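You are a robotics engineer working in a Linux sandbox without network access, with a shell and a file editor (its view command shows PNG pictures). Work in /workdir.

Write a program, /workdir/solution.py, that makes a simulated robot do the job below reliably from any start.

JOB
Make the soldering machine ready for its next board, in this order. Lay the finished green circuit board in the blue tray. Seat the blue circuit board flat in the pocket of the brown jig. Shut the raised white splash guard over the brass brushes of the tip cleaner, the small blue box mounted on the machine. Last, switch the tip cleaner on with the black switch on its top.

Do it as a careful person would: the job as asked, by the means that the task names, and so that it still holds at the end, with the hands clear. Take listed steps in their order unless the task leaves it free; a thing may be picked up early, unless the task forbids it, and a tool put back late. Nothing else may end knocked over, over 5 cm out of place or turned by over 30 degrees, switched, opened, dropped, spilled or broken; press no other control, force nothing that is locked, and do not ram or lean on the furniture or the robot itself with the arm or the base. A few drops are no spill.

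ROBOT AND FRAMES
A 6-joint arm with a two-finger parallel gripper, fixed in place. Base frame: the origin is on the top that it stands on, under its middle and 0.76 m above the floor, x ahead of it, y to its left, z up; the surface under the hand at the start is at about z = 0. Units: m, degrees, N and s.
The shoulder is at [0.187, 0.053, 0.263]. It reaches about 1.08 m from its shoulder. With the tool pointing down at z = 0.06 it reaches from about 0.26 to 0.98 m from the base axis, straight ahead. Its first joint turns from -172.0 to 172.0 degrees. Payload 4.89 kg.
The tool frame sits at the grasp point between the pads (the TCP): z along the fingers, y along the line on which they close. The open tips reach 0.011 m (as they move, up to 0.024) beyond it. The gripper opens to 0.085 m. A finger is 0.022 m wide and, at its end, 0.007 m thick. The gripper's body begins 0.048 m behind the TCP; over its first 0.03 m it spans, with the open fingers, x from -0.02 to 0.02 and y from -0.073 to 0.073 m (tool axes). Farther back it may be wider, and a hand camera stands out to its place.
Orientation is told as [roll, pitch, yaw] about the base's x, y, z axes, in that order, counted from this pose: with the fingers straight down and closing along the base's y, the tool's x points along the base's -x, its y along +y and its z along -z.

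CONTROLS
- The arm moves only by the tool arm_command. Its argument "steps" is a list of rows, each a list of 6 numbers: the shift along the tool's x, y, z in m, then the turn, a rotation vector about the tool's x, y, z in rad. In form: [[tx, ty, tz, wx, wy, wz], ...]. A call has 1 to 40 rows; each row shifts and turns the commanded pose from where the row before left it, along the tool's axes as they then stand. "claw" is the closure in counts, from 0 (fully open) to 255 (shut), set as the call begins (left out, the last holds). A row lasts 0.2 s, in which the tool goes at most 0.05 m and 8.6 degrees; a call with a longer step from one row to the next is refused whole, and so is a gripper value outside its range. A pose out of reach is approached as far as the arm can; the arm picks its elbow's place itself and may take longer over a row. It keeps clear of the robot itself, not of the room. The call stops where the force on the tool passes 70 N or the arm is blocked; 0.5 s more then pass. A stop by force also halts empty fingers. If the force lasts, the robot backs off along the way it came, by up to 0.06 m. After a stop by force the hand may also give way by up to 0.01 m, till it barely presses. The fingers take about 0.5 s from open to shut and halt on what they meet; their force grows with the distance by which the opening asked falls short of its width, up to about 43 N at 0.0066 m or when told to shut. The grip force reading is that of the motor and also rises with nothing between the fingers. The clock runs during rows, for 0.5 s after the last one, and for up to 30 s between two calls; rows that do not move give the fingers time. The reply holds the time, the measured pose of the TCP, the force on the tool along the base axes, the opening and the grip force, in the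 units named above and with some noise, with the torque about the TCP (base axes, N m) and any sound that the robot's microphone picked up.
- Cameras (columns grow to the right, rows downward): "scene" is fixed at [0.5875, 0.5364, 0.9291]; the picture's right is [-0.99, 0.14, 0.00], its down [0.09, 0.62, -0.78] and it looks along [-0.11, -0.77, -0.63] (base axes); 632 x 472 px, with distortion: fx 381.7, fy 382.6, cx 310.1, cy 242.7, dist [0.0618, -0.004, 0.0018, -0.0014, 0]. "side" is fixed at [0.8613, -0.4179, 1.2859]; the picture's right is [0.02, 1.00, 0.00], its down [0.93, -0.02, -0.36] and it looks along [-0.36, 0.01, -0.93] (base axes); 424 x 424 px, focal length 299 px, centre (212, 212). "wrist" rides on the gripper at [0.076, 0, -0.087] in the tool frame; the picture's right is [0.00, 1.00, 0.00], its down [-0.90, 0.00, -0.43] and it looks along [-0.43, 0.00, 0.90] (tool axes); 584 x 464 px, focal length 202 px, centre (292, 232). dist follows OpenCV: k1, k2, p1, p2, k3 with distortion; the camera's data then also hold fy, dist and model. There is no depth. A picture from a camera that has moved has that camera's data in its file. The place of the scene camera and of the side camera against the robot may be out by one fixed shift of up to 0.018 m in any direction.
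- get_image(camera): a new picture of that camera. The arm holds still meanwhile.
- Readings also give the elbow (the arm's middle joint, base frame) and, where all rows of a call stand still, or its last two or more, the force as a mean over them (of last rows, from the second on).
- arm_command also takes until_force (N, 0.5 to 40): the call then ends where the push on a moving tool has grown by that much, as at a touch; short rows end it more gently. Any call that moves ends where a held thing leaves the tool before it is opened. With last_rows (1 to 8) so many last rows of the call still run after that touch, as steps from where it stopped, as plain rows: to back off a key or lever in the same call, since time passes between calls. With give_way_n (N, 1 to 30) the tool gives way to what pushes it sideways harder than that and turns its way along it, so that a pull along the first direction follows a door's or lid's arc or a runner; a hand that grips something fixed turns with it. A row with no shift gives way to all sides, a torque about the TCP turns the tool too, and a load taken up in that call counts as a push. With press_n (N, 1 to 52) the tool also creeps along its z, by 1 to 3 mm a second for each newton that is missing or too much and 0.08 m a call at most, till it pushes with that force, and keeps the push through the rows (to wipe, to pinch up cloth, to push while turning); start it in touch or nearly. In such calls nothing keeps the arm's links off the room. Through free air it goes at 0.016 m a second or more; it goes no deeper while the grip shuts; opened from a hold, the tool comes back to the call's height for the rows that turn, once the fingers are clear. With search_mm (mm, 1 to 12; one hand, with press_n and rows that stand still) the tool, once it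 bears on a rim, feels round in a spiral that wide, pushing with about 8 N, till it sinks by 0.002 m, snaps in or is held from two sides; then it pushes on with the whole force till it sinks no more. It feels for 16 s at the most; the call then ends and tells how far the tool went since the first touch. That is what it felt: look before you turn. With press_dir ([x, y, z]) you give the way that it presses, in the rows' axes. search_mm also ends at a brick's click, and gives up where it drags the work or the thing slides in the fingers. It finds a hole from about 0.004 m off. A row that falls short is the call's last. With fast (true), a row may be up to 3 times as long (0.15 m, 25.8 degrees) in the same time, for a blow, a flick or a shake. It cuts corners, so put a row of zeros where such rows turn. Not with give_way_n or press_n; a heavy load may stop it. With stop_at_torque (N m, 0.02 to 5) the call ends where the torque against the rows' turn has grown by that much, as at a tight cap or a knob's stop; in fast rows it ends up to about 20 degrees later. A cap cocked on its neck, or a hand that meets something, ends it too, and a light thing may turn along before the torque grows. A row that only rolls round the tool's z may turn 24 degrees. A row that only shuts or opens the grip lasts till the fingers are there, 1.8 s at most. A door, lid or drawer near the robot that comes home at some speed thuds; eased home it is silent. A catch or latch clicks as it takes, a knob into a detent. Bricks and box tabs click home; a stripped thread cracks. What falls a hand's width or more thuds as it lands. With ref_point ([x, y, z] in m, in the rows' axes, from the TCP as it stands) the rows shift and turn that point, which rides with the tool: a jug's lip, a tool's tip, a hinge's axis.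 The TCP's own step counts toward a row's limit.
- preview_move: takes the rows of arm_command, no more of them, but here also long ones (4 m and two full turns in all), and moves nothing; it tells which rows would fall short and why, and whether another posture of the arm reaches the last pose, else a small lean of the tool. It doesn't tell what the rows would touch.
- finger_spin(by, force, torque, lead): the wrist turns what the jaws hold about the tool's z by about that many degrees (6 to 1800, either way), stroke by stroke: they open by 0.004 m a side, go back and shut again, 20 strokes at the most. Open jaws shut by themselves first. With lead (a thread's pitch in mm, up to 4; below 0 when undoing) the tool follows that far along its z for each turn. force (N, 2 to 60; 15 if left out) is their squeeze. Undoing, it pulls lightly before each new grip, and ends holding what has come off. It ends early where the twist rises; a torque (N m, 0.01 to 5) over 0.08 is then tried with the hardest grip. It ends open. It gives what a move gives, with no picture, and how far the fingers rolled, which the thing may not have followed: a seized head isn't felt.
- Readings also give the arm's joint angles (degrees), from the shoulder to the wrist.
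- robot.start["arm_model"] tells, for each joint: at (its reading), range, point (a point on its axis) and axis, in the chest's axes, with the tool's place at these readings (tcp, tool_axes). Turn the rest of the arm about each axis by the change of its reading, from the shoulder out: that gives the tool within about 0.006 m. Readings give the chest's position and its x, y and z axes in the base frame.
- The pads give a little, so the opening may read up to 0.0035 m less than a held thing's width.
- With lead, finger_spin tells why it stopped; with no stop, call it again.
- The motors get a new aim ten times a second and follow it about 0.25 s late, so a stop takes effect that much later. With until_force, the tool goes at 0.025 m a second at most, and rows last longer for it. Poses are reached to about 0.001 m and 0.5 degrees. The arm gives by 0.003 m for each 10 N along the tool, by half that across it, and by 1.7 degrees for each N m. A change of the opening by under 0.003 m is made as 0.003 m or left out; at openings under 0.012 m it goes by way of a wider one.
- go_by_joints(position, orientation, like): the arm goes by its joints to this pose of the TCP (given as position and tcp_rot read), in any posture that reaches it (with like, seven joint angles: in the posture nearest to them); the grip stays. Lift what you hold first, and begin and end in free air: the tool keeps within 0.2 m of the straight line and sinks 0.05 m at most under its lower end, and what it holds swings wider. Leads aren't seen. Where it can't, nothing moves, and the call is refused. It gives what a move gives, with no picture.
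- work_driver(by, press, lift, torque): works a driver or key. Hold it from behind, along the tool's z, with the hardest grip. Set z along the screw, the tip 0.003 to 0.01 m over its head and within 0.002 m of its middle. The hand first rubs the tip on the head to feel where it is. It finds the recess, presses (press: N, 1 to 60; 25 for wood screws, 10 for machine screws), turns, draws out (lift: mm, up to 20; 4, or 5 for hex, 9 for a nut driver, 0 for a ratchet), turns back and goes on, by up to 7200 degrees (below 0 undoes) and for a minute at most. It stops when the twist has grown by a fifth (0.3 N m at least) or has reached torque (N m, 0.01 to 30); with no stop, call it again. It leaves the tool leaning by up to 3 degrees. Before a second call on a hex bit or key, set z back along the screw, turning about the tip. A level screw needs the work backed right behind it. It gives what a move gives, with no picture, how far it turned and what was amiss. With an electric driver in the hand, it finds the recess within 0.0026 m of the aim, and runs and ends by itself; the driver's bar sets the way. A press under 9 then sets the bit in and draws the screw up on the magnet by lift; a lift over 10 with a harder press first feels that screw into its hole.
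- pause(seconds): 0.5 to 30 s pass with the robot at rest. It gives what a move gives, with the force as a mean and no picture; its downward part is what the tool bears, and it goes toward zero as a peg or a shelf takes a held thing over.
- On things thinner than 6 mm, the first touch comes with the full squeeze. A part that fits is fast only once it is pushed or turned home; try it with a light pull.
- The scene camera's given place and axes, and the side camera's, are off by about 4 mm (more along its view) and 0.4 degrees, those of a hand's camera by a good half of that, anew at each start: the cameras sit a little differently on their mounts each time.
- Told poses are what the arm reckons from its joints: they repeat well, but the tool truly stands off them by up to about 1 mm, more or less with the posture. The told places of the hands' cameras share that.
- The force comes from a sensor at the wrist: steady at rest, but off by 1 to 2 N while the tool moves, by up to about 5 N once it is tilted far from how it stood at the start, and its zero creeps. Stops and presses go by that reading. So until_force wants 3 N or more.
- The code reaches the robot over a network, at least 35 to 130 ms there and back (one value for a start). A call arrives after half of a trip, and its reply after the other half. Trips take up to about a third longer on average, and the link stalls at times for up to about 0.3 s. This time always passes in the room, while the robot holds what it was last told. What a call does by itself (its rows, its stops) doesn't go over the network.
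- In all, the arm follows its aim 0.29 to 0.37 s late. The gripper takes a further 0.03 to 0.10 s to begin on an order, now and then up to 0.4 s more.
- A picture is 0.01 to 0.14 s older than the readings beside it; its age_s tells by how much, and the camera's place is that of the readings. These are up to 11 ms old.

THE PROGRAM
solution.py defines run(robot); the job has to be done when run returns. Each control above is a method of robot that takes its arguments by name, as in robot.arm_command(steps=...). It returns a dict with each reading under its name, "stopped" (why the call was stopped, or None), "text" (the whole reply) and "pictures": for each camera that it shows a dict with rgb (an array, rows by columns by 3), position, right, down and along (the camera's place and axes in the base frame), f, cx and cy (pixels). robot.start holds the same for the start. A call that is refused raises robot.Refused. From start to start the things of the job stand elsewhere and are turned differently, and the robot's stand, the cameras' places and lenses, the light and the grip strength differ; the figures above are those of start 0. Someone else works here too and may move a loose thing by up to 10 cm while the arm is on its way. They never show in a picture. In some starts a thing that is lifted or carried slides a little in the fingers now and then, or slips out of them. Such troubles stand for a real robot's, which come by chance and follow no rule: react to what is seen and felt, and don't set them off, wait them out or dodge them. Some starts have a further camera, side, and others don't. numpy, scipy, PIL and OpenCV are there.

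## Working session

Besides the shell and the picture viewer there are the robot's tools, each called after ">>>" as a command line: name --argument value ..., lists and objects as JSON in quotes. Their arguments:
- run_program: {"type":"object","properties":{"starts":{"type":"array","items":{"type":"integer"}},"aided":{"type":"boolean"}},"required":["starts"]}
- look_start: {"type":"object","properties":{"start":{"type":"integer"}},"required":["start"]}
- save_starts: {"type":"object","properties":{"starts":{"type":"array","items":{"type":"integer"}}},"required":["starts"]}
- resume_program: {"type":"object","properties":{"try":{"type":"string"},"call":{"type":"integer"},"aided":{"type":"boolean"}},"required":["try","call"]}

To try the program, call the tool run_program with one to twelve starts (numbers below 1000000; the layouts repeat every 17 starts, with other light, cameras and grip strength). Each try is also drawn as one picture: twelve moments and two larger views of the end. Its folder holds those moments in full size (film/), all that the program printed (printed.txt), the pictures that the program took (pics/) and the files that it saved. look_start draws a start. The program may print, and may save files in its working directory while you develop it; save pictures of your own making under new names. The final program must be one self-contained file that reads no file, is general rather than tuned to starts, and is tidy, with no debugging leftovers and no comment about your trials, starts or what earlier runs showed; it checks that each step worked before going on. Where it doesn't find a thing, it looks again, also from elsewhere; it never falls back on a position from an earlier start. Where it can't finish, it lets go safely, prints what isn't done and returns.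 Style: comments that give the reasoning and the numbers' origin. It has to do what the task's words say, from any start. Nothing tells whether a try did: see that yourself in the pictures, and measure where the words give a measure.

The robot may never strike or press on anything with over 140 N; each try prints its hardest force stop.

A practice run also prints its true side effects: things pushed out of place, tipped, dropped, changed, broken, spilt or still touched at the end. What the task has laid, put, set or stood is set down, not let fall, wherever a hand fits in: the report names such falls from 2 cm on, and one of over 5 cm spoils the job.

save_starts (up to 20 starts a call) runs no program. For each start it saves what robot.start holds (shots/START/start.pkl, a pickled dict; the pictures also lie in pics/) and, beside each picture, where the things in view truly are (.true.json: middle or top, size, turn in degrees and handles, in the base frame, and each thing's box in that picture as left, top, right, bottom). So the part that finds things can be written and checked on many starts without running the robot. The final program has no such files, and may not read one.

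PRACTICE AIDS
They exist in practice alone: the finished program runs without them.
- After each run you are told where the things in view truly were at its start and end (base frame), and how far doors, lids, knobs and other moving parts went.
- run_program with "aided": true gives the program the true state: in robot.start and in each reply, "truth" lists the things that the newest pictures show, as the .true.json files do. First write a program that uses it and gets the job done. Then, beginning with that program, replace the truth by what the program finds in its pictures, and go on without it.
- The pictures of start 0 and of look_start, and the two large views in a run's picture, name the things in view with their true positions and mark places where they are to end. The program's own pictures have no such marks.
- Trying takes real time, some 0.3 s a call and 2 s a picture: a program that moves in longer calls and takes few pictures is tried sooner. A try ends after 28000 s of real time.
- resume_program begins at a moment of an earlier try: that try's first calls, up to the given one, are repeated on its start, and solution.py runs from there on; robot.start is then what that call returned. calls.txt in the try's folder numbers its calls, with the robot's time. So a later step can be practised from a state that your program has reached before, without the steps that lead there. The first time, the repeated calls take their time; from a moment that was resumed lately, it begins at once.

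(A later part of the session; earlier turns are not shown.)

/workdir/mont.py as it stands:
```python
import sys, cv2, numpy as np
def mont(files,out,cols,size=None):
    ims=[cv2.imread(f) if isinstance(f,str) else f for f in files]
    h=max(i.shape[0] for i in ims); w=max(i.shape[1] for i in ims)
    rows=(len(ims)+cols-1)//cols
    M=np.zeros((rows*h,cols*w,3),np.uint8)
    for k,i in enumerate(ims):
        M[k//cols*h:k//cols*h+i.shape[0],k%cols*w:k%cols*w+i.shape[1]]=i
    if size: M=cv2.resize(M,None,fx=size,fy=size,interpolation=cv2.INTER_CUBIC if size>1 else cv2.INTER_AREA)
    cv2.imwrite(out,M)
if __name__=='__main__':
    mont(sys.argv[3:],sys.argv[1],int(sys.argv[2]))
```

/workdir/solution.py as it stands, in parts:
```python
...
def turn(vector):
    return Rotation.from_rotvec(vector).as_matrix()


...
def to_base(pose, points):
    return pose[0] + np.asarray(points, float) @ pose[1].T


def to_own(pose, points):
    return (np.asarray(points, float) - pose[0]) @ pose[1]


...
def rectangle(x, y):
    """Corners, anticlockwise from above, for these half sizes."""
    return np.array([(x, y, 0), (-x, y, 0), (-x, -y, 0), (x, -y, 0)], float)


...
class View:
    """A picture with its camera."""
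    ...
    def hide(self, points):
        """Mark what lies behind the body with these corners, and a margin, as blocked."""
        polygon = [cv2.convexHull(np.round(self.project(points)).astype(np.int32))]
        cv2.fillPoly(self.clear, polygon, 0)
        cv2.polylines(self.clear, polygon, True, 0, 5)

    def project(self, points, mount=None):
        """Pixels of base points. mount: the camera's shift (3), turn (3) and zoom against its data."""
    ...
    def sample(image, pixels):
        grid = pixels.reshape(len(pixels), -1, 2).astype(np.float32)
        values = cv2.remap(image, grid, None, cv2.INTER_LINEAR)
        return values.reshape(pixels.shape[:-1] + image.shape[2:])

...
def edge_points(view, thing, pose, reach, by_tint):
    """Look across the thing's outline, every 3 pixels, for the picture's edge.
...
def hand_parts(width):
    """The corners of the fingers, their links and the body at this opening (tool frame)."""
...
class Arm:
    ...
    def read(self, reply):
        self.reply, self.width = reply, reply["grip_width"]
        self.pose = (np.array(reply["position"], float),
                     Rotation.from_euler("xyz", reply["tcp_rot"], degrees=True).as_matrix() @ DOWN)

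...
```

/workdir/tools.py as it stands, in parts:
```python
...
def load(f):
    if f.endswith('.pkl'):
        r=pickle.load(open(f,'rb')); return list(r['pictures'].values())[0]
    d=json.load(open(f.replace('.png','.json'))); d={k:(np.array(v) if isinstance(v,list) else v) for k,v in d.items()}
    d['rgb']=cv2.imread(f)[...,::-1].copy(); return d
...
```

>>> run_program --starts '[1,2,3,4]' --aided true

```text
start 1: the program ran to its end; ended at 135 s after 97 calls; force stops 0; side effects: none; picture: runs/014_start1/film.png
truly, at the start (base frame, m): circuit board middle [0.619, -0.023, 0.186], turned -163.0 degrees; blue board tray top [0.334, 0.09, 0.003], turned -135.0 degrees; circuit board middle [0.517, 0.525, 0.006], turned -69.0 degrees; jig pocket top [0.761, -0.104, 0.2], turned -135.0 degrees; splash guard middle [0.985, -0.187, 0.295], turned to 90.0 degrees (shut 0.0, open 105.0); tip cleaner switch middle [1.031, -0.118, 0.254], turned to -12.0 degrees (shut -12.0, open 12.0)
truly, at the end (base frame, m): circuit board middle [0.396, 0.152, 0.009], turned -45.0 degrees; blue board tray top [0.334, 0.09, 0.003], turned -135.0 degrees; circuit board middle [0.761, -0.105, 0.206], turned -134.0 degrees; jig pocket top [0.761, -0.104, 0.2], turned -135.0 degrees; splash guard middle [0.985, -0.187, 0.295], turned to 90.0 degrees (shut 0.0, open 105.0); tip cleaner switch middle [1.031, -0.118, 0.254], turned to -12.0 degrees (shut -12.0, open 12.0); board jig middle [0.761, -0.104, 0.196], turned -135.0 degrees; sliding table middle [0.675, -0.108, 0.169], slid to 0.0 (shut 0.0, open 0.38); soldering iron middle [0.851, 0.039, 0.145], turned -135.0 degrees; right brass roller brush middle [0.96, -0.149, 0.233], turned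 to 0.0 degrees (shut 0.0, open 360.0); left brass roller brush middle [0.977, -0.132, 0.233], turned to 0.0 degrees (shut 0.0, open 360.0); dross tray middle [0.963, -0.145, 0.202], turned -135.0 degrees; station cord middle [1.004, 0.083, 0.086]; soldering station middle [0.94, 0.209, 0.169], turned -135.0 degrees; cleaner signal lead middle [1.123, -0.083, 0.097]; cleaner motor lead middle [1.143, -0.087, 0.102]
truly, parts that move: splash guard turns from 0 (shut) to 105 (open) degrees: 90 at the start, 90 to 90 on the way, 90 at the end; tip cleaner switch turns from -12 (shut) to 12 (open) degrees: -12 at the start, -12 to -12 on the way, -12 at the end; sliding table slides from 0 (shut) to 380 (open) mm: 0 at the start, 0 to 0 on the way, 0 at the end; right brass roller brush turns from 0 (shut) to 360 (open) degrees: 0 at the start, 0 to 0 on the way, 0 at the end; left brass roller brush turns from 0 (shut) to 360 (open) degrees: 0 at the start, 0 to 0 on the way, 0 at the end; blue in button slides from 0 (shut) to 3 (open) mm: -0 at the start, -0 to -0 on the way, -0 at the end; white out button slides from 0 (shut) to 3 (open) mm: -0 at the start, -0 to -0 on the way, -0 at the end; yellow reset button slides from 0 (shut) to 3 (open) mm: -0 at the start, -0 to -0 on the way, -0 at the end
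Done: measure the machine.
Done: lay the green board in the blue tray.
Stopped: the hand met something on its way. Not done: seat the blue board in the jig; shut the splash guard; switch the tip cleaner on.

start 2: the program ran to its end; ended at 215 s after 152 calls; force stops 0; side effects: none; picture: runs/014_start2/film.png
truly, at the start (base frame, m): circuit board middle [0.704, -0.252, 0.186], turned -40.0 degrees; blue board tray top [0.321, 0.103, 0.003], turned -135.0 degrees; circuit board middle [0.341, 0.361, 0.006], turned -95.0 degrees; jig pocket top [0.761, -0.104, 0.2], turned -135.0 degrees; splash guard middle [0.985, -0.187, 0.295], turned to 90.0 degrees (shut 0.0, open 105.0)
truly, at the end (base frame, m): circuit board middle [0.382, 0.165, 0.009], turned -45.0 degrees; blue board tray top [0.321, 0.103, 0.003], turned -135.0 degrees; circuit board middle [0.762, -0.105, 0.206], turned -135.0 degrees; jig pocket top [0.761, -0.104, 0.2], turned -135.0 degrees; splash guard middle [0.959, -0.162, 0.253], turned to -0.0 degrees (shut 0.0, open 105.0); tip cleaner switch middle [1.03, -0.118, 0.254], turned to 11.8 degrees (shut -12.0, open 12.0); left brass roller brush middle [0.977, -0.132, 0.233], turned to 10650.4 degrees (shut 0.0, open 360.0); right brass roller brush middle [0.96, -0.149, 0.233], turned to 10650.4 degrees (shut 0.0, open 360.0); dross tray middle [0.963, -0.145, 0.202], turned -135.0 degrees; soldering iron middle [0.851, 0.039, 0.145], turned -135.0 degrees; cleaner signal lead middle [1.123, -0.083, 0.097]; cleaner motor lead middle [1.143, -0.087, 0.102]; board jig middle [0.761, -0.104, 0.196], turned -135.0 degrees; station cord middle [1.004, 0.083, 0.086]; iron cable middle [1.141, 0.049, 0.049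]; soldering station middle [0.94, 0.209, 0.169], turned -135.0 degrees
truly, parts that move: splash guard turns from 0 (shut) to 105 (open) degrees: 90 at the start, -0 to 90 on the way, -0 at the end; sliding table slides from 0 (shut) to 380 (open) mm: 0 at the start, 0 to 0 on the way, 0 at the end; right brass roller brush turns from 0 (shut) to 360 (open) degrees: 0 at the start, 0 to 10650.4 on the way, 10650.4 at the end; left brass roller brush turns from 0 (shut) to 360 (open) degrees: 0 at the start, 0 to 10650.4 on the way, 10650.4 at the end; soldering station switch turns from -12 (shut) to 12 (open) degrees: -12 at the start, -12 to -12 on the way, -12 at the end; tip cleaner switch turns from -12 (shut) to 12 (open) degrees: -12 at the start, -12 to 11.8 on the way, 11.8 at the end; red emergency stop slides from 0 (shut) to 6 (open) mm: 0 at the start, 0 to 0 on the way, 0 at the end; green cycle button slides from 0 (shut) to 3 (open) mm: -0 at the start, -0 to -0 on the way, -0 at the end
Done: measure the machine.
Done: lay the green board in the blue tray.
Done: seat the blue board in the jig.
Done: shut the splash guard.
Done: switch the tip cleaner on.

start 3: the program ran to its end; ended at 170 s after 122 calls; force stops 0; side effects: none; picture: runs/014_start3/film.png
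truly, at the start (base frame, m): circuit board middle [0.616, -0.06, 0.186], turned 108.0 degrees; blue board tray top [0.4, 0.067, 0.003], turned -135.0 degrees; circuit board middle [0.347, 0.334, 0.006], turned 30.0 degrees; jig pocket top [0.761, -0.104, 0.2], turned -135.0 degrees; splash guard middle [0.985, -0.188, 0.295], turned to 90.0 degrees (shut 0.0, open 105.0); tip cleaner switch middle [1.031, -0.118, 0.254], turned to -12.0 degrees (shut -12.0, open 12.0)
truly, at the end (base frame, m): circuit board middle [0.401, 0.067, 0.009], turned 135.0 degrees; blue board tray top [0.4, 0.067, 0.003], turned -135.0 degrees; circuit board middle [0.762, -0.104, 0.206], turned -135.0 degrees; jig pocket top [0.761, -0.104, 0.2], turned -135.0 degrees; splash guard middle [0.959, -0.162, 0.253], turned to -0.0 degrees (shut 0.0, open 105.0); tip cleaner switch middle [1.03, -0.118, 0.254], turned to 12.0 degrees (shut -12.0, open 12.0); left brass roller brush middle [0.977, -0.132, 0.233], turned to 12038.0 degrees (shut 0.0, open 360.0); right brass roller brush middle [0.96, -0.149, 0.233], turned to 12038.0 degrees (shut 0.0, open 360.0); dross tray middle [0.963, -0.145, 0.202], turned -135.0 degrees; soldering iron middle [0.851, 0.039, 0.145], turned -135.0 degrees; cleaner signal lead middle [1.123, -0.083, 0.097]; board jig middle [0.761, -0.104, 0.196], turned -135.0 degrees; cleaner motor lead middle [1.143, -0.087, 0.102]; station cord middle [1.004, 0.083, 0.086]; iron cable middle [1.141, 0.049, 0.049]; sliding table middle [0.675, -0.108, 0.169], slid to 0.0 (shut 0.0, open 0.38)
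truly, parts that move: splash guard turns from 0 (shut) to 105 (open) degrees: 90 at the start, -0 to 90 on the way, -0 at the end; tip cleaner switch turns from -12 (shut) to 12 (open) degrees: -12 at the start, -12 to 12 on the way, 12 at the end; sliding table slides from 0 (shut) to 380 (open) mm: 0 at the start, 0 to 0 on the way, 0 at the end; right brass roller brush turns from 0 (shut) to 360 (open) degrees: 0 at the start, 0 to 12038 on the way, 12038 at the end; left brass roller brush turns from 0 (shut) to 360 (open) degrees: 0 at the start, 0 to 12038 on the way, 12038 at the end; soldering station switch turns from -12 (shut) to 12 (open) degrees: -12 at the start, -12 to -12 on the way, -12 at the end; red emergency stop slides from 0 (shut) to 6 (open) mm: 0 at the start, 0 to 0 on the way, 0 at the end; green cycle button slides from 0 (shut) to 3 (open) mm: -0 at the start, -0 to -0 on the way, -0 at the end
Done: measure the machine.
Done: lay the green board in the blue tray.
Done: seat the blue board in the jig.
Done: shut the splash guard.
Done: switch the tip cleaner on.

start 4: the program ran to its end; ended at 220 s after 171 calls; force stops 0; side effects: none; picture: runs/014_start4/film.png
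truly, at the start (base frame, m): circuit board middle [0.425, -0.461, 0.186], turned -152.0 degrees; blue board tray top [0.243, -0.235, 0.003], turned 180.0 degrees; circuit board middle [0.672, 0.04, 0.006], turned -123.0 degrees; jig pocket top [0.464, -0.612, 0.2], turned 180.0 degrees; splash guard middle [0.564, -0.83, 0.295], turned to 90.0 degrees (shut 0.0, open 105.0); tip cleaner switch middle [0.645, -0.812, 0.254], turned to -12.0 degrees (shut -12.0, open 12.0); sliding table middle [0.4, -0.554, 0.169], slid to 0.0 (shut 0.0, open 0.38)
truly, at the end (base frame, m): circuit board middle [0.33, -0.236, 0.009], turned -90.0 degrees; blue board tray top [0.243, -0.235, 0.003], turned 180.0 degrees; circuit board middle [0.464, -0.612, 0.206], turned -180.0 degrees; jig pocket top [0.464, -0.612, 0.2], turned 180.0 degrees; splash guard middle [0.564, -0.793, 0.253], turned to -0.0 degrees (shut 0.0, open 105.0); tip cleaner switch middle [0.644, -0.812, 0.254], turned to 12.0 degrees (shut -12.0, open 12.0); left brass roller brush middle [0.597, -0.784, 0.233], turned to 10113.3 degrees (shut 0.0, open 360.0); right brass roller brush middle [0.573, -0.784, 0.233], turned to 10113.3 degrees (shut 0.0, open 360.0); dross tray middle [0.578, -0.784, 0.202], turned 180.0 degrees; soldering iron middle [0.629, -0.574, 0.145], turned 180.0 degrees; cleaner signal lead middle [0.735, -0.853, 0.097]; cleaner motor lead middle [0.746, -0.871, 0.102]; board jig middle [0.464, -0.612, 0.196], turned 180.0 degrees; station cord middle [0.769, -0.652, 0.086]; controller cord middle [0.744, -0.668, 0.026]; iron cable middle [0.841, -0.772, 0.049]
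truly, parts that move: splash guard turns from 0 (shut) to 105 (open) degrees: 90 at the start, -0 to 90 on the way, -0 at the end; tip cleaner switch turns from -12 (shut) to 12 (open) degrees: -12 at the start, -12 to 12 on the way, 12 at the end; sliding table slides from 0 (shut) to 380 (open) mm: 0 at the start, 0 to 0 on the way, 0 at the end; right brass roller brush turns from 0 (shut) to 360 (open) degrees: 0 at the start, 0 to 10113.3 on the way, 10113.3 at the end; left brass roller brush turns from 0 (shut) to 360 (open) degrees: 0 at the start, 0 to 10113.3 on the way, 10113.3 at the end; red emergency stop slides from 0 (shut) to 6 (open) mm: 0 at the start, 0 to 0 on the way, 0 at the end; green cycle button slides from 0 (shut) to 3 (open) mm: -0 at the start, -0 to -0 on the way, -0 at the end; table power switch turns from -12 (shut) to 12 (open) degrees: 12 at the start, 12 to 12 on the way, 12 at the end
Done: measure the machine.
Done: lay the green board in the blue tray.
Done: seat the blue board in the jig.
Done: shut the splash guard.
Done: switch the tip cleaner on.
```

```bash
cd /workdir; sed -n '36,200p' runs/014_start1/log.txt | cut -c1-190; for s in 2 3 4; do echo == $s; grep -E "held|rel |SLIP|seated|rocker|guard|touch|gate" runs/014_start$s/log.txt | cut -c1-150; done
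```

```text
   move [ 0.6209 -0.0246  0.2562] [-0.1, 0.1, -72.6] err [0.  0.2 0.4] [ 0.1  0.1 -0. ]  [-0.6, 0.0, 0.2] 0.0852 []
   move [ 0.6212 -0.0246  0.213 ] [-0.2, 0.1, -72.6] err [0.3 0.2 0.2] [ 0.2  0.1 -0. ]  [0.3, 0.0, -0.1] 0.0852 []
  pic 18 wrist t=51.0
  board 0.69 0.81 [ 0.6214 -0.0253  0.1886] (array([ 0.6211, -0.025 ,  0.19  ]), array([ 0.47,  0.18, 17.31]))
   move [ 0.6213 -0.0246  0.1962] [0.2, -0.1, -72.6] err [0.4 0.2 0.4] [-0.2 -0.1 -0. ]  [0.4, -0.1, -0.2] 0.0852 []
   grip 255 0.072 32.9 []
   move [ 0.6208 -0.0246  0.2306] [0.3, -0.1, -72.6] err [-0.3  0.1 -0.4] [-0.2 -0.  -0. ]  [0.2, -0.1, -0.8] 0.072 []
   move [ 0.6211 -0.0247  0.2706] [0.3, -0.1, -72.6] err [ 0.2 -0.1  0.6] [-0.1 -0.  -0. ]  [-0.3, 0.3, -0.8] 0.072 []
   move [0.3976 0.1501 0.2697] [0.2, -0.1, 44.9] err [-0.8 -0.4 -0.3] [ 0.1 -0.   0.2]  [0.6, -0.3, -0.5] 0.072 []
   move [0.3977 0.1505 0.0806] [0.4, -0.2, 45.4] err [-0.7  0.   0.3] [-0.1 -0.1 -0.3]  [0.2, 0.4, 0.0] 0.072 []
  pic 19 wrist t=65.2
  board 0.73 0.88 [0.3979 0.1481 0.073 ] (array([0.3979, 0.1481, 0.0735]), array([ 3.9000e-01, -7.0000e-02,  1.3584e+02]))
  held [ 1.5 -1.9  7. ] [ -0.1   0.4 -90.4]
  tray [0.3375 0.0889 0.012 ] 45.15 0.5 0.087
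   move [0.3982 0.1507 0.2695] [0.4, -0.1, 45.4] err [ 0.2  0.2 -0.5] [-0.1  0.1 -0.2]  [0.2, 0.3, -1.1] 0.072 []
   move [0.3663 0.2246 0.3197] [0.1, 0.0, 107.7] err [ 0.2  0.4 -0.3] [-0.1 -0.   0.1]  [-0.5, -0.7, -0.8] 0.072 []
  pic 20 wrist t=71.0
  spot blue tray 0.9 [0.337 0.089 0.012]
    fit [0.337  0.0894 0.0124] 45.1 1.0
   move [0.399  0.1532 0.0805] [0.2, -0.1, 44.7] err [ 0.8 -0.2 -0.1] [ 0.2  0.  -0.1]  [0.0, 0.2, -0.4] 0.072 []
  pic 21 wrist t=75.2
  board 0.72 0.88 [0.3991 0.1507 0.0732] (array([0.399 , 0.1507, 0.0737]), array([ 5.2000e-01, -5.0000e-02,  1.3521e+02]))
  held [ 1.5 -2.1  6.9] [ -0.    0.3 -90.5]
  tray [0.3365 0.0899 0.012 ] 45.1 0.5 0.087
   move [0.3976 0.1537 0.0347] [0.3, 0.0, 44.7] err [ 0.1 -0.4  0.3] [-0.   0.  -0.1]  [0.0, 0.5, -0.4] 0.072 []
   move [0.3978 0.1537 0.0201] [0.3, 0.0, 44.7] err [ 0.2 -0.2  9.5] [-0.   0.  -0.1] stopped in row 13: the force on the tool changed by as much  [0.4, 0.2, 0.7] 0.072 []
  tray touch True -0.0003
   grip 20 0.0785 0.0 []
   move [0.3977 0.1536 0.0316] [0.3, 0.0, 44.2] err [-0.1 -0.1 -0.5] [-0.  -0.   0.5]  [-0.1, 0.0, -0.4] 0.0785 []
   move [0.3977 0.1537 0.0815] [0.3, -0.1, 44.2] err [-0.   0.  -0.4] [ 0.  -0.1  0.2]  [-0.1, 0.4, -1.4] 0.0852 []
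  pic 22 wrist t=87.2
  board 0.82 0.97 [0.398  0.1509 0.013 ] (array([0.3979, 0.1507, 0.0136]), array([  0.25,  -0.15, 135.15]))
  pic 23 scene t=87.2
  pic 24 wrist t=88.7
  pic 25 side t=88.7
   move [0.3975 0.1543 0.2702] [0.2, -0.1, 44.2] err [-0.2  0.6  0.2] [ 0.1 -0.1  0.1]  [-0.1, 0.1, -0.3] 0.0852 []
   move [0.4906 0.5629 0.3195] [0.2, 0.3, 139.1] err [-1.6  1.2 -0.5] [-0.2  0.3 -0.3]  [-0.5, -0.4, -0.3] 0.0852 []
  pic 26 wrist t=95.6
  spot blue board 0.87 [0.52  0.523 0.01 ]
    fit [0.5196 0.5247 0.0115] 110.3 0.78
   grip 8 0.0823 0.0 []
   move [0.5195 0.5246 0.27  ] [0.2, 0.1, 20.1] err [-0.1 -0.1  0. ] [-0.2  0.1  0.2]  [-0.2, 0.4, 0.1] 0.0823 []
   move [0.5185 0.5249 0.087 ] [0.2, 0.1, 20.2] err [-1.1  0.2  0.2] [-0.2  0.1  0.1]  [-0.5, 0.2, 0.3] 0.0823 []
  pic 27 wrist t=104.3
  board 0.89 0.91 [0.5189 0.5237 0.0101] (array([0.5193, 0.5239, 0.0103]), array([ 8.000e-02, -2.000e-02,  1.108e+02]))
   move [0.519  0.5241 0.076 ] [0.2, 0.1, 20.7] err [-0.3  0.2  0.4] [-0.2  0.1  0.1]  [-0.3, 0.1, -0.8] 0.0823 []
   move [0.5191 0.5242 0.0325] [-0.2, 0.1, 21.1] err [-0.2  0.3 -0.1] [ 0.2  0.1 -0.3]  [-0.3, -0.6, 0.2] 0.0823 []
  pic 28 wrist t=109.2
  board 0.89 0.89 [0.5194 0.5244 0.0095] (array([0.5196, 0.5243, 0.0099]), array([  0.26,   0.14, 110.84]))
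   move [0.5194 0.5245 0.0155] [-0.2, 0.1, 21.1] err [ 0.1  0.6 -0.1] [ 0.2  0.1 -0.3]  [0.1, 0.3, 0.2] 0.0823 []
   grip 255 0.0716 32.9 []
   move [0.519  0.5241 0.0501] [-0.1, 0.1, 21.1] err [-0.4 -0.1 -0.4] [ 0.   0.  -0.2]  [-0.2, 0.2, -1.2] 0.0716 []
   move [0.4783 0.177  0.054 ] [0.2, 0.2, -45.0] err [-1.8  0.3 -1. ] [-0.3  0.1  0.3]  [-0.3, 0.0, -0.7] 0.0716 []
  at the gate
  pic 29 wrist t=118.9
  board 0.77 0.88 [0.4797 0.1774 0.0477] None
  held [-0.8  1.   6.3] [  0.2   0.1 -90.1]
   move [0.4785 0.1769 0.2695] [0.1, 0.2, -44.9] err [-0.7  0.  -0.5] [-0.1  0.1  0.1]  [-0.2, -0.1, -0.7] 0.0716 []
   move [ 0.7623 -0.1053  0.2708] [0.0, 0.0, -44.9] err [-1.   0.1  0.8] [-0.1 -0.1  0.2]  [0.0, 0.1, -0.7] 0.0716 []
   move [ 0.7632 -0.1051  0.2686] [-0.1, 0.0, -44.9] err [-0.1  0.3  0.1] [-0.  -0.1  0.2]  [-0.1, 0.2, -0.9] 0.0716 []
  pic 30 wrist t=126.2
  board 0.86 0.96 [ 0.7644 -0.1054  0.2616] (array([ 0.7643, -0.1051,  0.2627]), array([ 0.31,  0.08, 45.26]))
  held [-0.8  1.   6.3] [ -0.    0.  -90.2]
  jig [ 0.7637 -0.106   0.2117] 45.1 0.75
  rel [ 0.98  0.19 50.81] 0.18 overhang -0.08 False
   move [ 0.7625 -0.1061  0.2374] [0.0, 0.0, -44.9] err [0.1 0.  0.4] [-0.  -0.  -0.2] stopped in row 4: the held thing left the tool; the commande [0.3, -0.9, 0.4] 0.0604 []
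   move [ 0.7625 -0.106   0.2341] [0.0, 0.0, -44.9] err [0.000e+00 1.000e-01 2.341e+02] [0. 0. 0.] stopped in row 3: the force on the tool changed by as much a [0.3, -1.1, 1.2] 0.0 []
   grip 20 0.0792 0.1 []
   move [ 0.7622 -0.1058  0.2459] [-0.1, 0.0, -44.9] err [-0.3  0.2 -0.2] [ 0.1  0.  -0. ]  [-0.4, -0.3, -0.3] 0.0792 []
   move [ 0.7627 -0.1058  0.2958] [0.0, 0.0, -44.9] err [ 0.4  0.1 -0.2] [-0. -0. -0.]  [-0.4, 0.0, -0.8] 0.0852 []
== 2
  held [ 0.8 -2.5  6.9] [ -0.4  -0.2 -89.7]
  held [ 1.2 -2.3  6.7] [ -0.5  -0.1 -89.7]
  tray touch True 0.0007
   move [0.4801 0.1771 0.0552] [0.1, -0.3, -45.2] err [-0.5 -0.5  0.2] [-0.1 -0.   0.2] stopped in row 6: the held thing left the tool; the commande [
SLIPPED
  at the gate
  held [0.4 0.2 7.7] [ -0.6   0.5 -89.7]
  held [0.2 0.2 8.2] [ -0.3   0.4 -89.8]
  rel [ 2.09 -0.12 48.7 ] -0.45 overhang 1.24 False
  held [ 0.1 -0.4  8.4] [ -0.3   0.4 -89.8]
  rel [ 0.49 -0.63  8.51] 0.03 overhang -0.46 True
  held [ 0.7 -0.2  8.3] [ -0.3   0.4 -89.8]
  rel [-0.24 -0.14  8.5 ] 0.05 overhang -0.92 True
  seated? [[35.8, 43.7, -0.8], [-36.1, 43.5, -1.2], [-35.9, -44.5, -1.8], [36.1, -44.3, -1.4]]
  guard True 0.003 1.0
  rocker 0.94 [-0.6 -1.  -0. ]
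  rocker 0.93 [-2.8 -0.6 -0. ]
== 3
  held [-0.1  1.2  6. ] [  0.    0.2 -89.9]
  tray touch True -0.0003
  at the gate
  held [ 0.7  0.2 11.3] [  5.3   2.5 -88.1]
  held [ 1.1 -2.   6.4] [  0.1   0.1 -90.4]
  rel [-1.55  1.62 49.72] 0.46 overhang 0.81 False
  held [ 1.1 -1.9  6.5] [  0.2   0.  -90.4]
  rel [-0.76 -0.11 10.38] -0.1 overhang -0.36 True
  held [ 1.  -2.   6.6] [  0.2   0.  -90.4]
  rel [ 0.48 -0.13 10.39] -0.08 overhang -0.66 True
  seated? [[36.6, 43.6, -0.8], [-35.4, 43.9, -1.1], [-35.7, -44.1, -1.4], [36.3, -44.4, -1.2]]
  guard True 0.003 1.0
  rocker 0.92 [-1.  -1.4 -0. ]
  rocker 0.92 [-3.4 -1.4 -0. ]
== 4
  held [ 1.6 -1.6  6.2] [  0.3  -0.1 -90.1]
  at the gate
  held [ 1.4 -1.4  6.5] [  0.1  -0.3 -90.1]
  at the gate
  held [ 1.5 -1.5  6.5] [  0.1  -0.5 -90.1]
  at the gate
  held [ 1.6 -1.6  6.6] [  0.1  -0.5 -90.1]
  tray touch True -0.0001
  at the gate
  held [-0.9 -0.5  6.5] [ 0.9  1.2 90.3]
  held [-0.7 -0.6  6.1] [ 0.1 -0.  90.6]
  rel [-0.77 -0.69 49.87] -0.99 overhang 0.33 False
  held [-0.8 -0.7  6.4] [ -0.    0.  -89.4]
  rel [-0.13  0.75 10.65] 0.2 overhang -0.23 True
  held [-0.8 -0.6  6.4] [ -0.    0.  -89.4]
  rel [ 0.22 -0.18 10.64] 0.19 overhang -0.81 True
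  seated? [[35.5, 44.2, -0.8], [-36.5, 43.8, -1.1], [-36.0, -44.2, -1.5], [36.0, -43.8, -1.2]]
  guard True 0.0037 1.0
  rocker 0.89 [-1.2 -1.8 -0. ]
  rocker 0.89 [-3.6 -1.6 -0. ]
```

```bash
cd /workdir && grep -E "tray|pic .* wrist" runs/014_start4/log.txt | sed -n '8,32p' | cut -c1-120;  grep -E "tray " runs/014_start[23]/log.txt; cat > /tmp/a.py <<'E'
import sys,pickle,re; sys.path.insert(0,'/workdir')
import solution as S, numpy as np, cv2
from mont import mont
ims=[]
for s in (1,2,3,4):
    L=open(f'runs/014_start{s}/log.txt').read().split('\n')
    for l in L:
        m=re.match(r'  pic (\d+)',l)
        if m: n=int(m[1])
        m=re.match(r'  tray \[(.*)\] (\S+)',l)
        if m: break
    d=pickle.load(open(f'runs/014_start{s}/p{n:03d}.pkl','rb'))
    v=S.View(d['pictures']['wrist'],d['cast'],d['mount'])
    for part in S.hand_parts(d['width']): v.hide(S.to_base(d['pose'],part))
    v.hide(S.to_base(d['pose'],S.to_base(d['held'],S.rectangle(*S.BOARD_HALF))))
    pose=(np.array(m[1].split(),float),S.turn(float(m[2])*S.DEG*S.UP))
    pts,pix,nor,found=S.edge_points(v,S.TRAY,pose,1.5,False)
    im=cv2.resize(d['pictures']['wrist']['rgb'][...,::-1],None,fx=1.5,fy=1.5)
    miss=((v.project(S.to_base(pose,pts))-pix)*nor).sum(1)
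    for p,f,e in zip(pix,found,miss): cv2.circle(im,tuple(np.round((p+.5)*1.5).astype(int)),1,(0,255,0) if f and abs(e)<.6 else (0,0,255),-1)
    ims.append(im)
mont(ims,'v/a.png',2)
E
python /tmp/a.py
```

```text
  pic 12 wrist t=25.9
  spot blue tray 0.96 [ 0.242 -0.238  0.012]
  pic 14 wrist t=27.2
  pic 16 wrist t=30.6
  pic 17 wrist t=37.0
  pic 18 wrist t=41.6
  pic 19 wrist t=47.4
  pic 20 wrist t=53.8
  pic 21 wrist t=58.4
  pic 22 wrist t=70.0
  tray [ 0.2415 -0.2357  0.012 ] 0.17 0.5 0.087
  pic 23 wrist t=74.9
  spot blue tray 0.93 [ 0.245 -0.237  0.012]
  pic 24 wrist t=78.4
  pic 25 wrist t=84.5
  tray [ 0.243  -0.2372  0.012 ] -0.14 0.49 0.087
  pic 26 wrist t=89.4
  spot blue tray 0.93 [ 0.243 -0.236  0.012]
  pic 27 wrist t=92.9
  pic 28 wrist t=98.9
  tray [ 0.2432 -0.2372  0.012 ] -0.15 0.5 0.087
  pic 29 wrist t=103.7
  spot blue tray 0.94 [ 0.243 -0.236  0.012]
  pic 30 wrist t=107.2
  pic 31 wrist t=113.2
runs/014_start2/log.txt:  spot blue tray 0.94 [0.326 0.103 0.012]
runs/014_start2/log.txt:  tray [0.3234 0.1033 0.012 ] 45.1 0.5 0.087
runs/014_start2/log.txt:  spot blue tray 0.93 [0.322 0.103 0.012]
runs/014_start2/log.txt:  tray [0.3233 0.1015 0.012 ] 45.11 0.5 0.087
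runs/014_start2/log.txt:  tray touch True 0.0007
runs/014_start3/log.txt:  spot blue tray 0.91 [0.397 0.065 0.012]
runs/014_start3/log.txt:  tray [0.3988 0.0667 0.012 ] 45.16 0.71 0.0
runs/014_start3/log.txt:  tray touch True -0.0003
```

View /workdir/v/a.png

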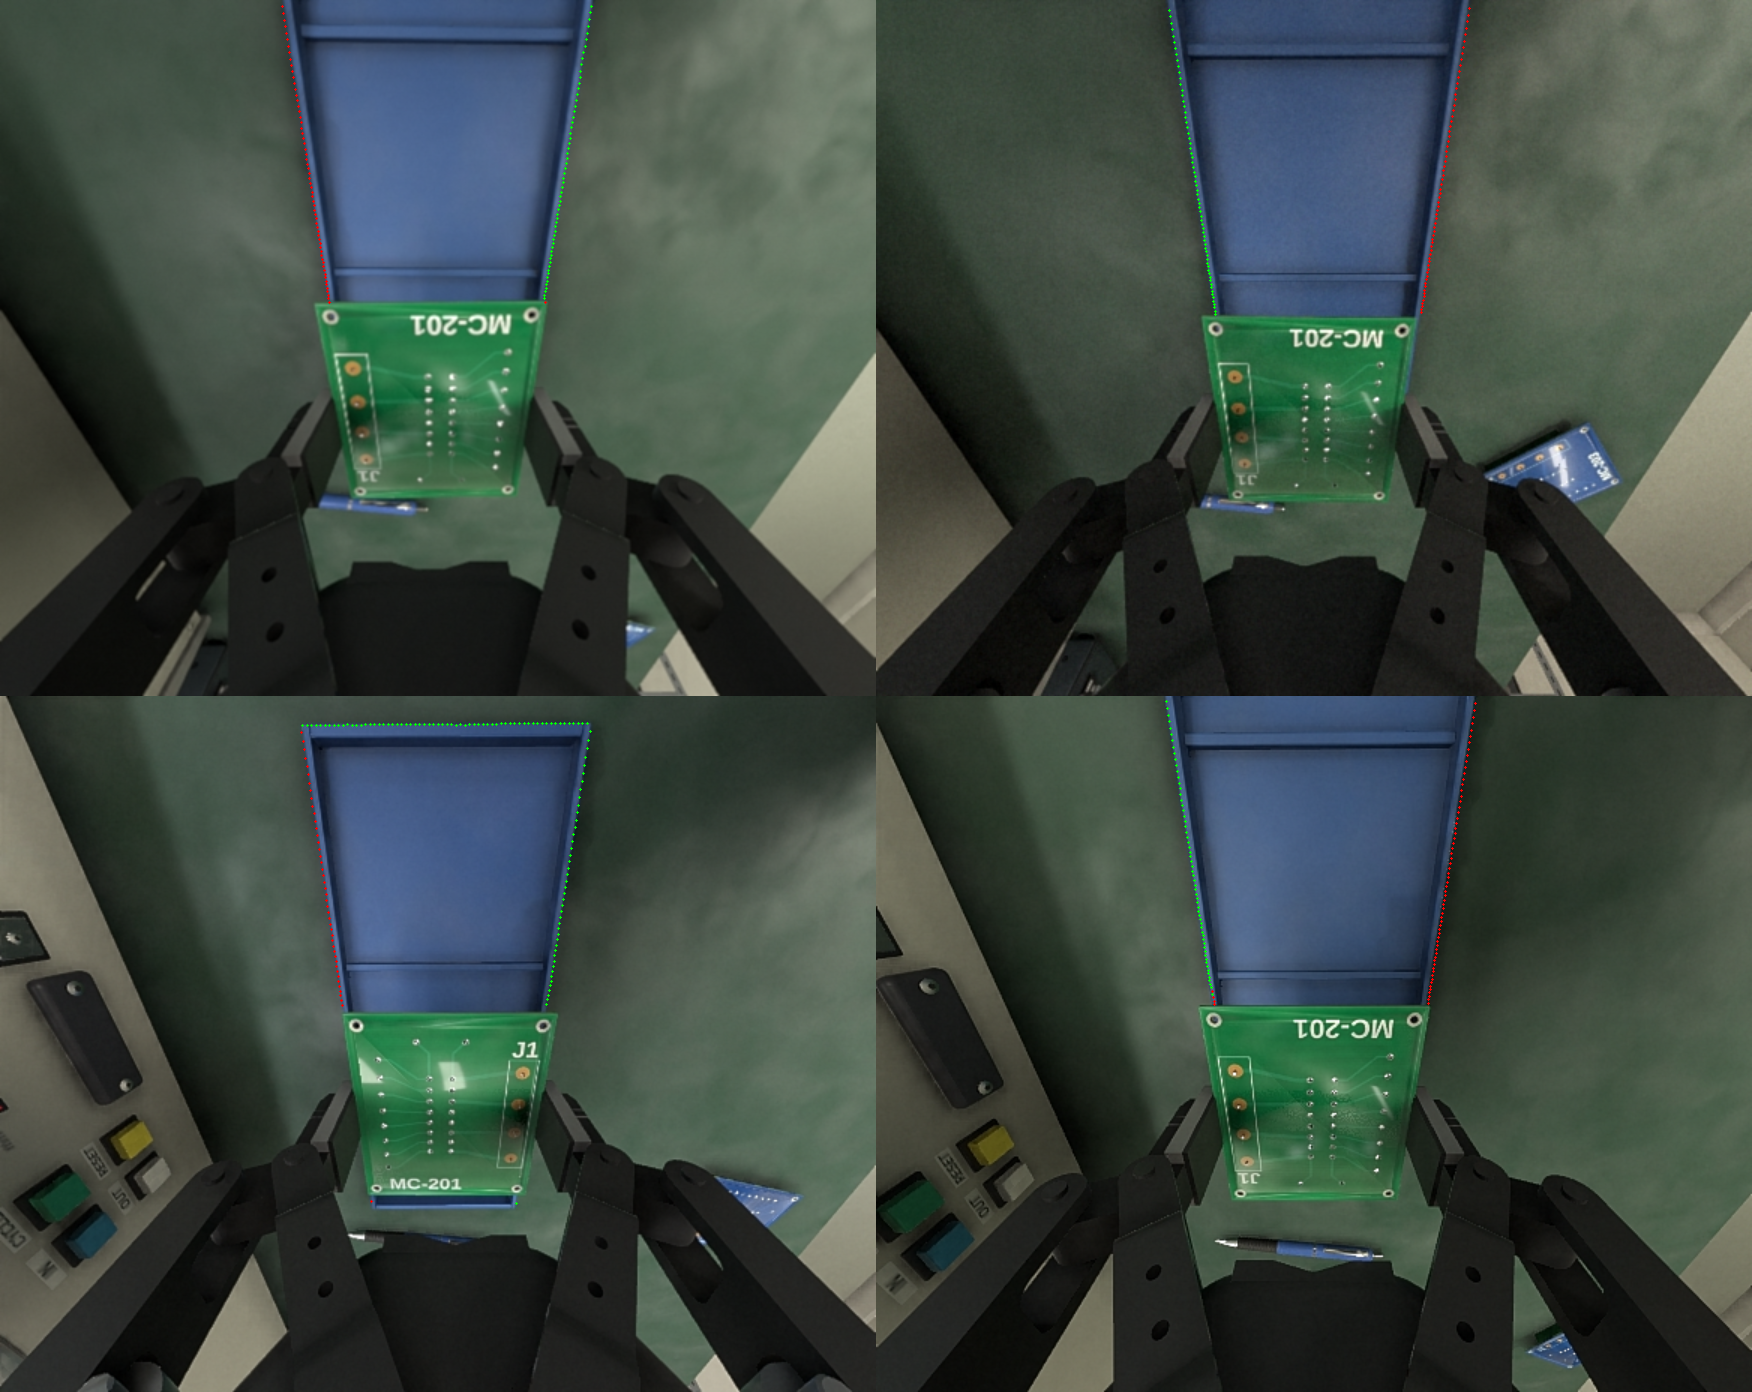

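```bash
cd /workdir && cat > /tmp/a.py <<'E'
import sys,pickle,re; sys.path.insert(0,'/workdir')
import solution as S, numpy as np, cv2
for s in (1,2,3,4):
    L=open(f'runs/014_start{s}/log.txt').read().split('\n'); jobs=[]
    for i,l in enumerate(L):
        m=re.match(r'  pic (\d+)',l)
        if m: n=int(m[1])
        m=re.match(r'  tray \[(.*)\] (\S+)',l) or ('spot blue tray' in L[i-1] and re.match(r'    fit \[(.*)\] (\S+)',l))
        if m: jobs.append((n,m))
    for n,m in jobs[:4]:
        d=pickle.load(open(f'runs/014_start{s}/p{n:03d}.pkl','rb'))
        v=S.View(d['pictures']['wrist'],d['cast'],d['mount'])
        for part in S.hand_parts(d['width']): v.hide(S.to_base(d['pose'],part))
        if d['held'] is not None: v.hide(S.to_base(d['pose'],S.to_base(d['held'],S.rectangle(*S.BOARD_HALF))))
        pose=(np.r_[np.array(m[1].split(),float)[:2],.012],S.turn(float(m[2])*S.DEG*S.UP))
        pts,pix,nor,found=S.edge_points(v,S.TRAY,pose,4,False)
        out=[]
        for ax,h in ((0,.14),(1,.056)):
            r=[]
            for sg in (1,-1):
                k=found&(abs(pts[:,ax]-sg*h)<1e-6)
                if k.sum()<5: r.append(np.nan); continue
                e=np.zeros(3); e[ax]=sg*.001
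                p0=v.project(S.to_base(pose,pts[k])); p1=v.project(S.to_base(pose,pts[k]+e))
                r.append(np.median(((pix[k]-p0)*nor[k]).sum(1)/((p1-p0)*nor[k]).sum(1)))
            out.append(round(h*1e3+np.mean(r),2))
        print(s,n,round(d['pose'][0][2],2),out)
E
python /tmp/a.py
```

```text
1 12 0.32 [np.float64(137.93), np.float64(54.99)]
1 19 0.08 [np.float64(nan), np.float64(54.01)]
1 20 0.32 [np.float64(137.64), np.float64(56.33)]
1 21 0.08 [np.float64(nan), np.float64(54.03)]
2 12 0.32 [np.float64(136.66), np.float64(54.6)]
2 20 0.08 [np.float64(nan), np.float64(54.06)]
2 21 0.32 [np.float64(137.6), np.float64(56.08)]
2 22 0.08 [np.float64(nan), np.float64(54.15)]
3 12 0.32 [np.float64(135.6), np.float64(55.92)]
3 19 0.08 [np.float64(nan), np.float64(55.17)]
4 12 0.32 [np.float64(134.98), np.float64(55.61)]
4 22 0.08 [np.float64(nan), np.float64(54.1)]
4 23 0.32 [np.float64(139.36), np.float64(55.64)]
4 25 0.08 [np.float64(nan), np.float64(55.08)]
```

```bash
cd /workdir && cat > /tmp/a.py <<'E'
import sys,pickle,re; sys.path.insert(0,'/workdir')
import solution as S, numpy as np, cv2
np.set_printoptions(linewidth=200,suppress=True)
for s,n,c,yaw in ((1,19,(.3370,.0894),45.1),(3,19,(.3988,.0667),45.16),(4,25,(.243,-.2372),-.14)):
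    d=pickle.load(open(f'runs/014_start{s}/p{n:03d}.pkl','rb'))
    v=S.View(d['pictures']['wrist'],d['cast'],d['mount']); pose=(np.r_[c,.012],S.turn(yaw*S.DEG*S.UP))
    x0=S.to_own(pose,v.place)[0]
    for sg in (1,-1):
        ys=np.arange(.048,.0621,.001)
        x,y=np.meshgrid(x0+np.arange(-.015,.015,.001),sg*ys)
        p=v.sample(v.picture['rgb'].astype(np.float32),v.project(S.to_base(pose,np.dstack([x,y,0*x])))).mean(1)
        print(s,sg,'B',p[:,2].round().astype(int),'B-G',(p[:,2]-p[:,1]).round().astype(int))
E
python /tmp/a.py
```

```text
1 1 B [ 87  82  71  67  78 122 147 128  92  79  79  80  80  81  82] B-G [ 26  26  25  26  29  35  36  24   3  -9 -12 -12 -12 -13 -13]
1 -1 B [ 92  87  74  69  82 132 150 122  78  65  64  67  69  71  73] B-G [ 26  25  24  25  28  36  40  29   8  -5  -7  -8  -9 -10 -10]
3 1 B [ 86  83  80  73  75  82 115 121  82  45  41  41  42  43  45] B-G [28 27 27 27 28 32 36 35 20  1 -6 -7 -7 -7 -8]
3 -1 B [ 90  80  64  64 103 151 136  92  78  75  76  77  78  79  79] B-G [26 24 24 26 33 41 36 14 -2 -6 -6 -7 -7 -8 -9]
4 1 B [71 69 68 61 63 69 96 95 64 27 27 27 28 29 30] B-G [20 20 19 20 21 24 27 24 11 -4 -7 -8 -8 -8 -9]
4 -1 B [ 78  61  56  55 101 138 119  76  67  67  69  70  70  71  71] B-G [ 19  19  20  22  28  33  26   4  -8 -10 -11 -11 -12 -13 -13]
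```

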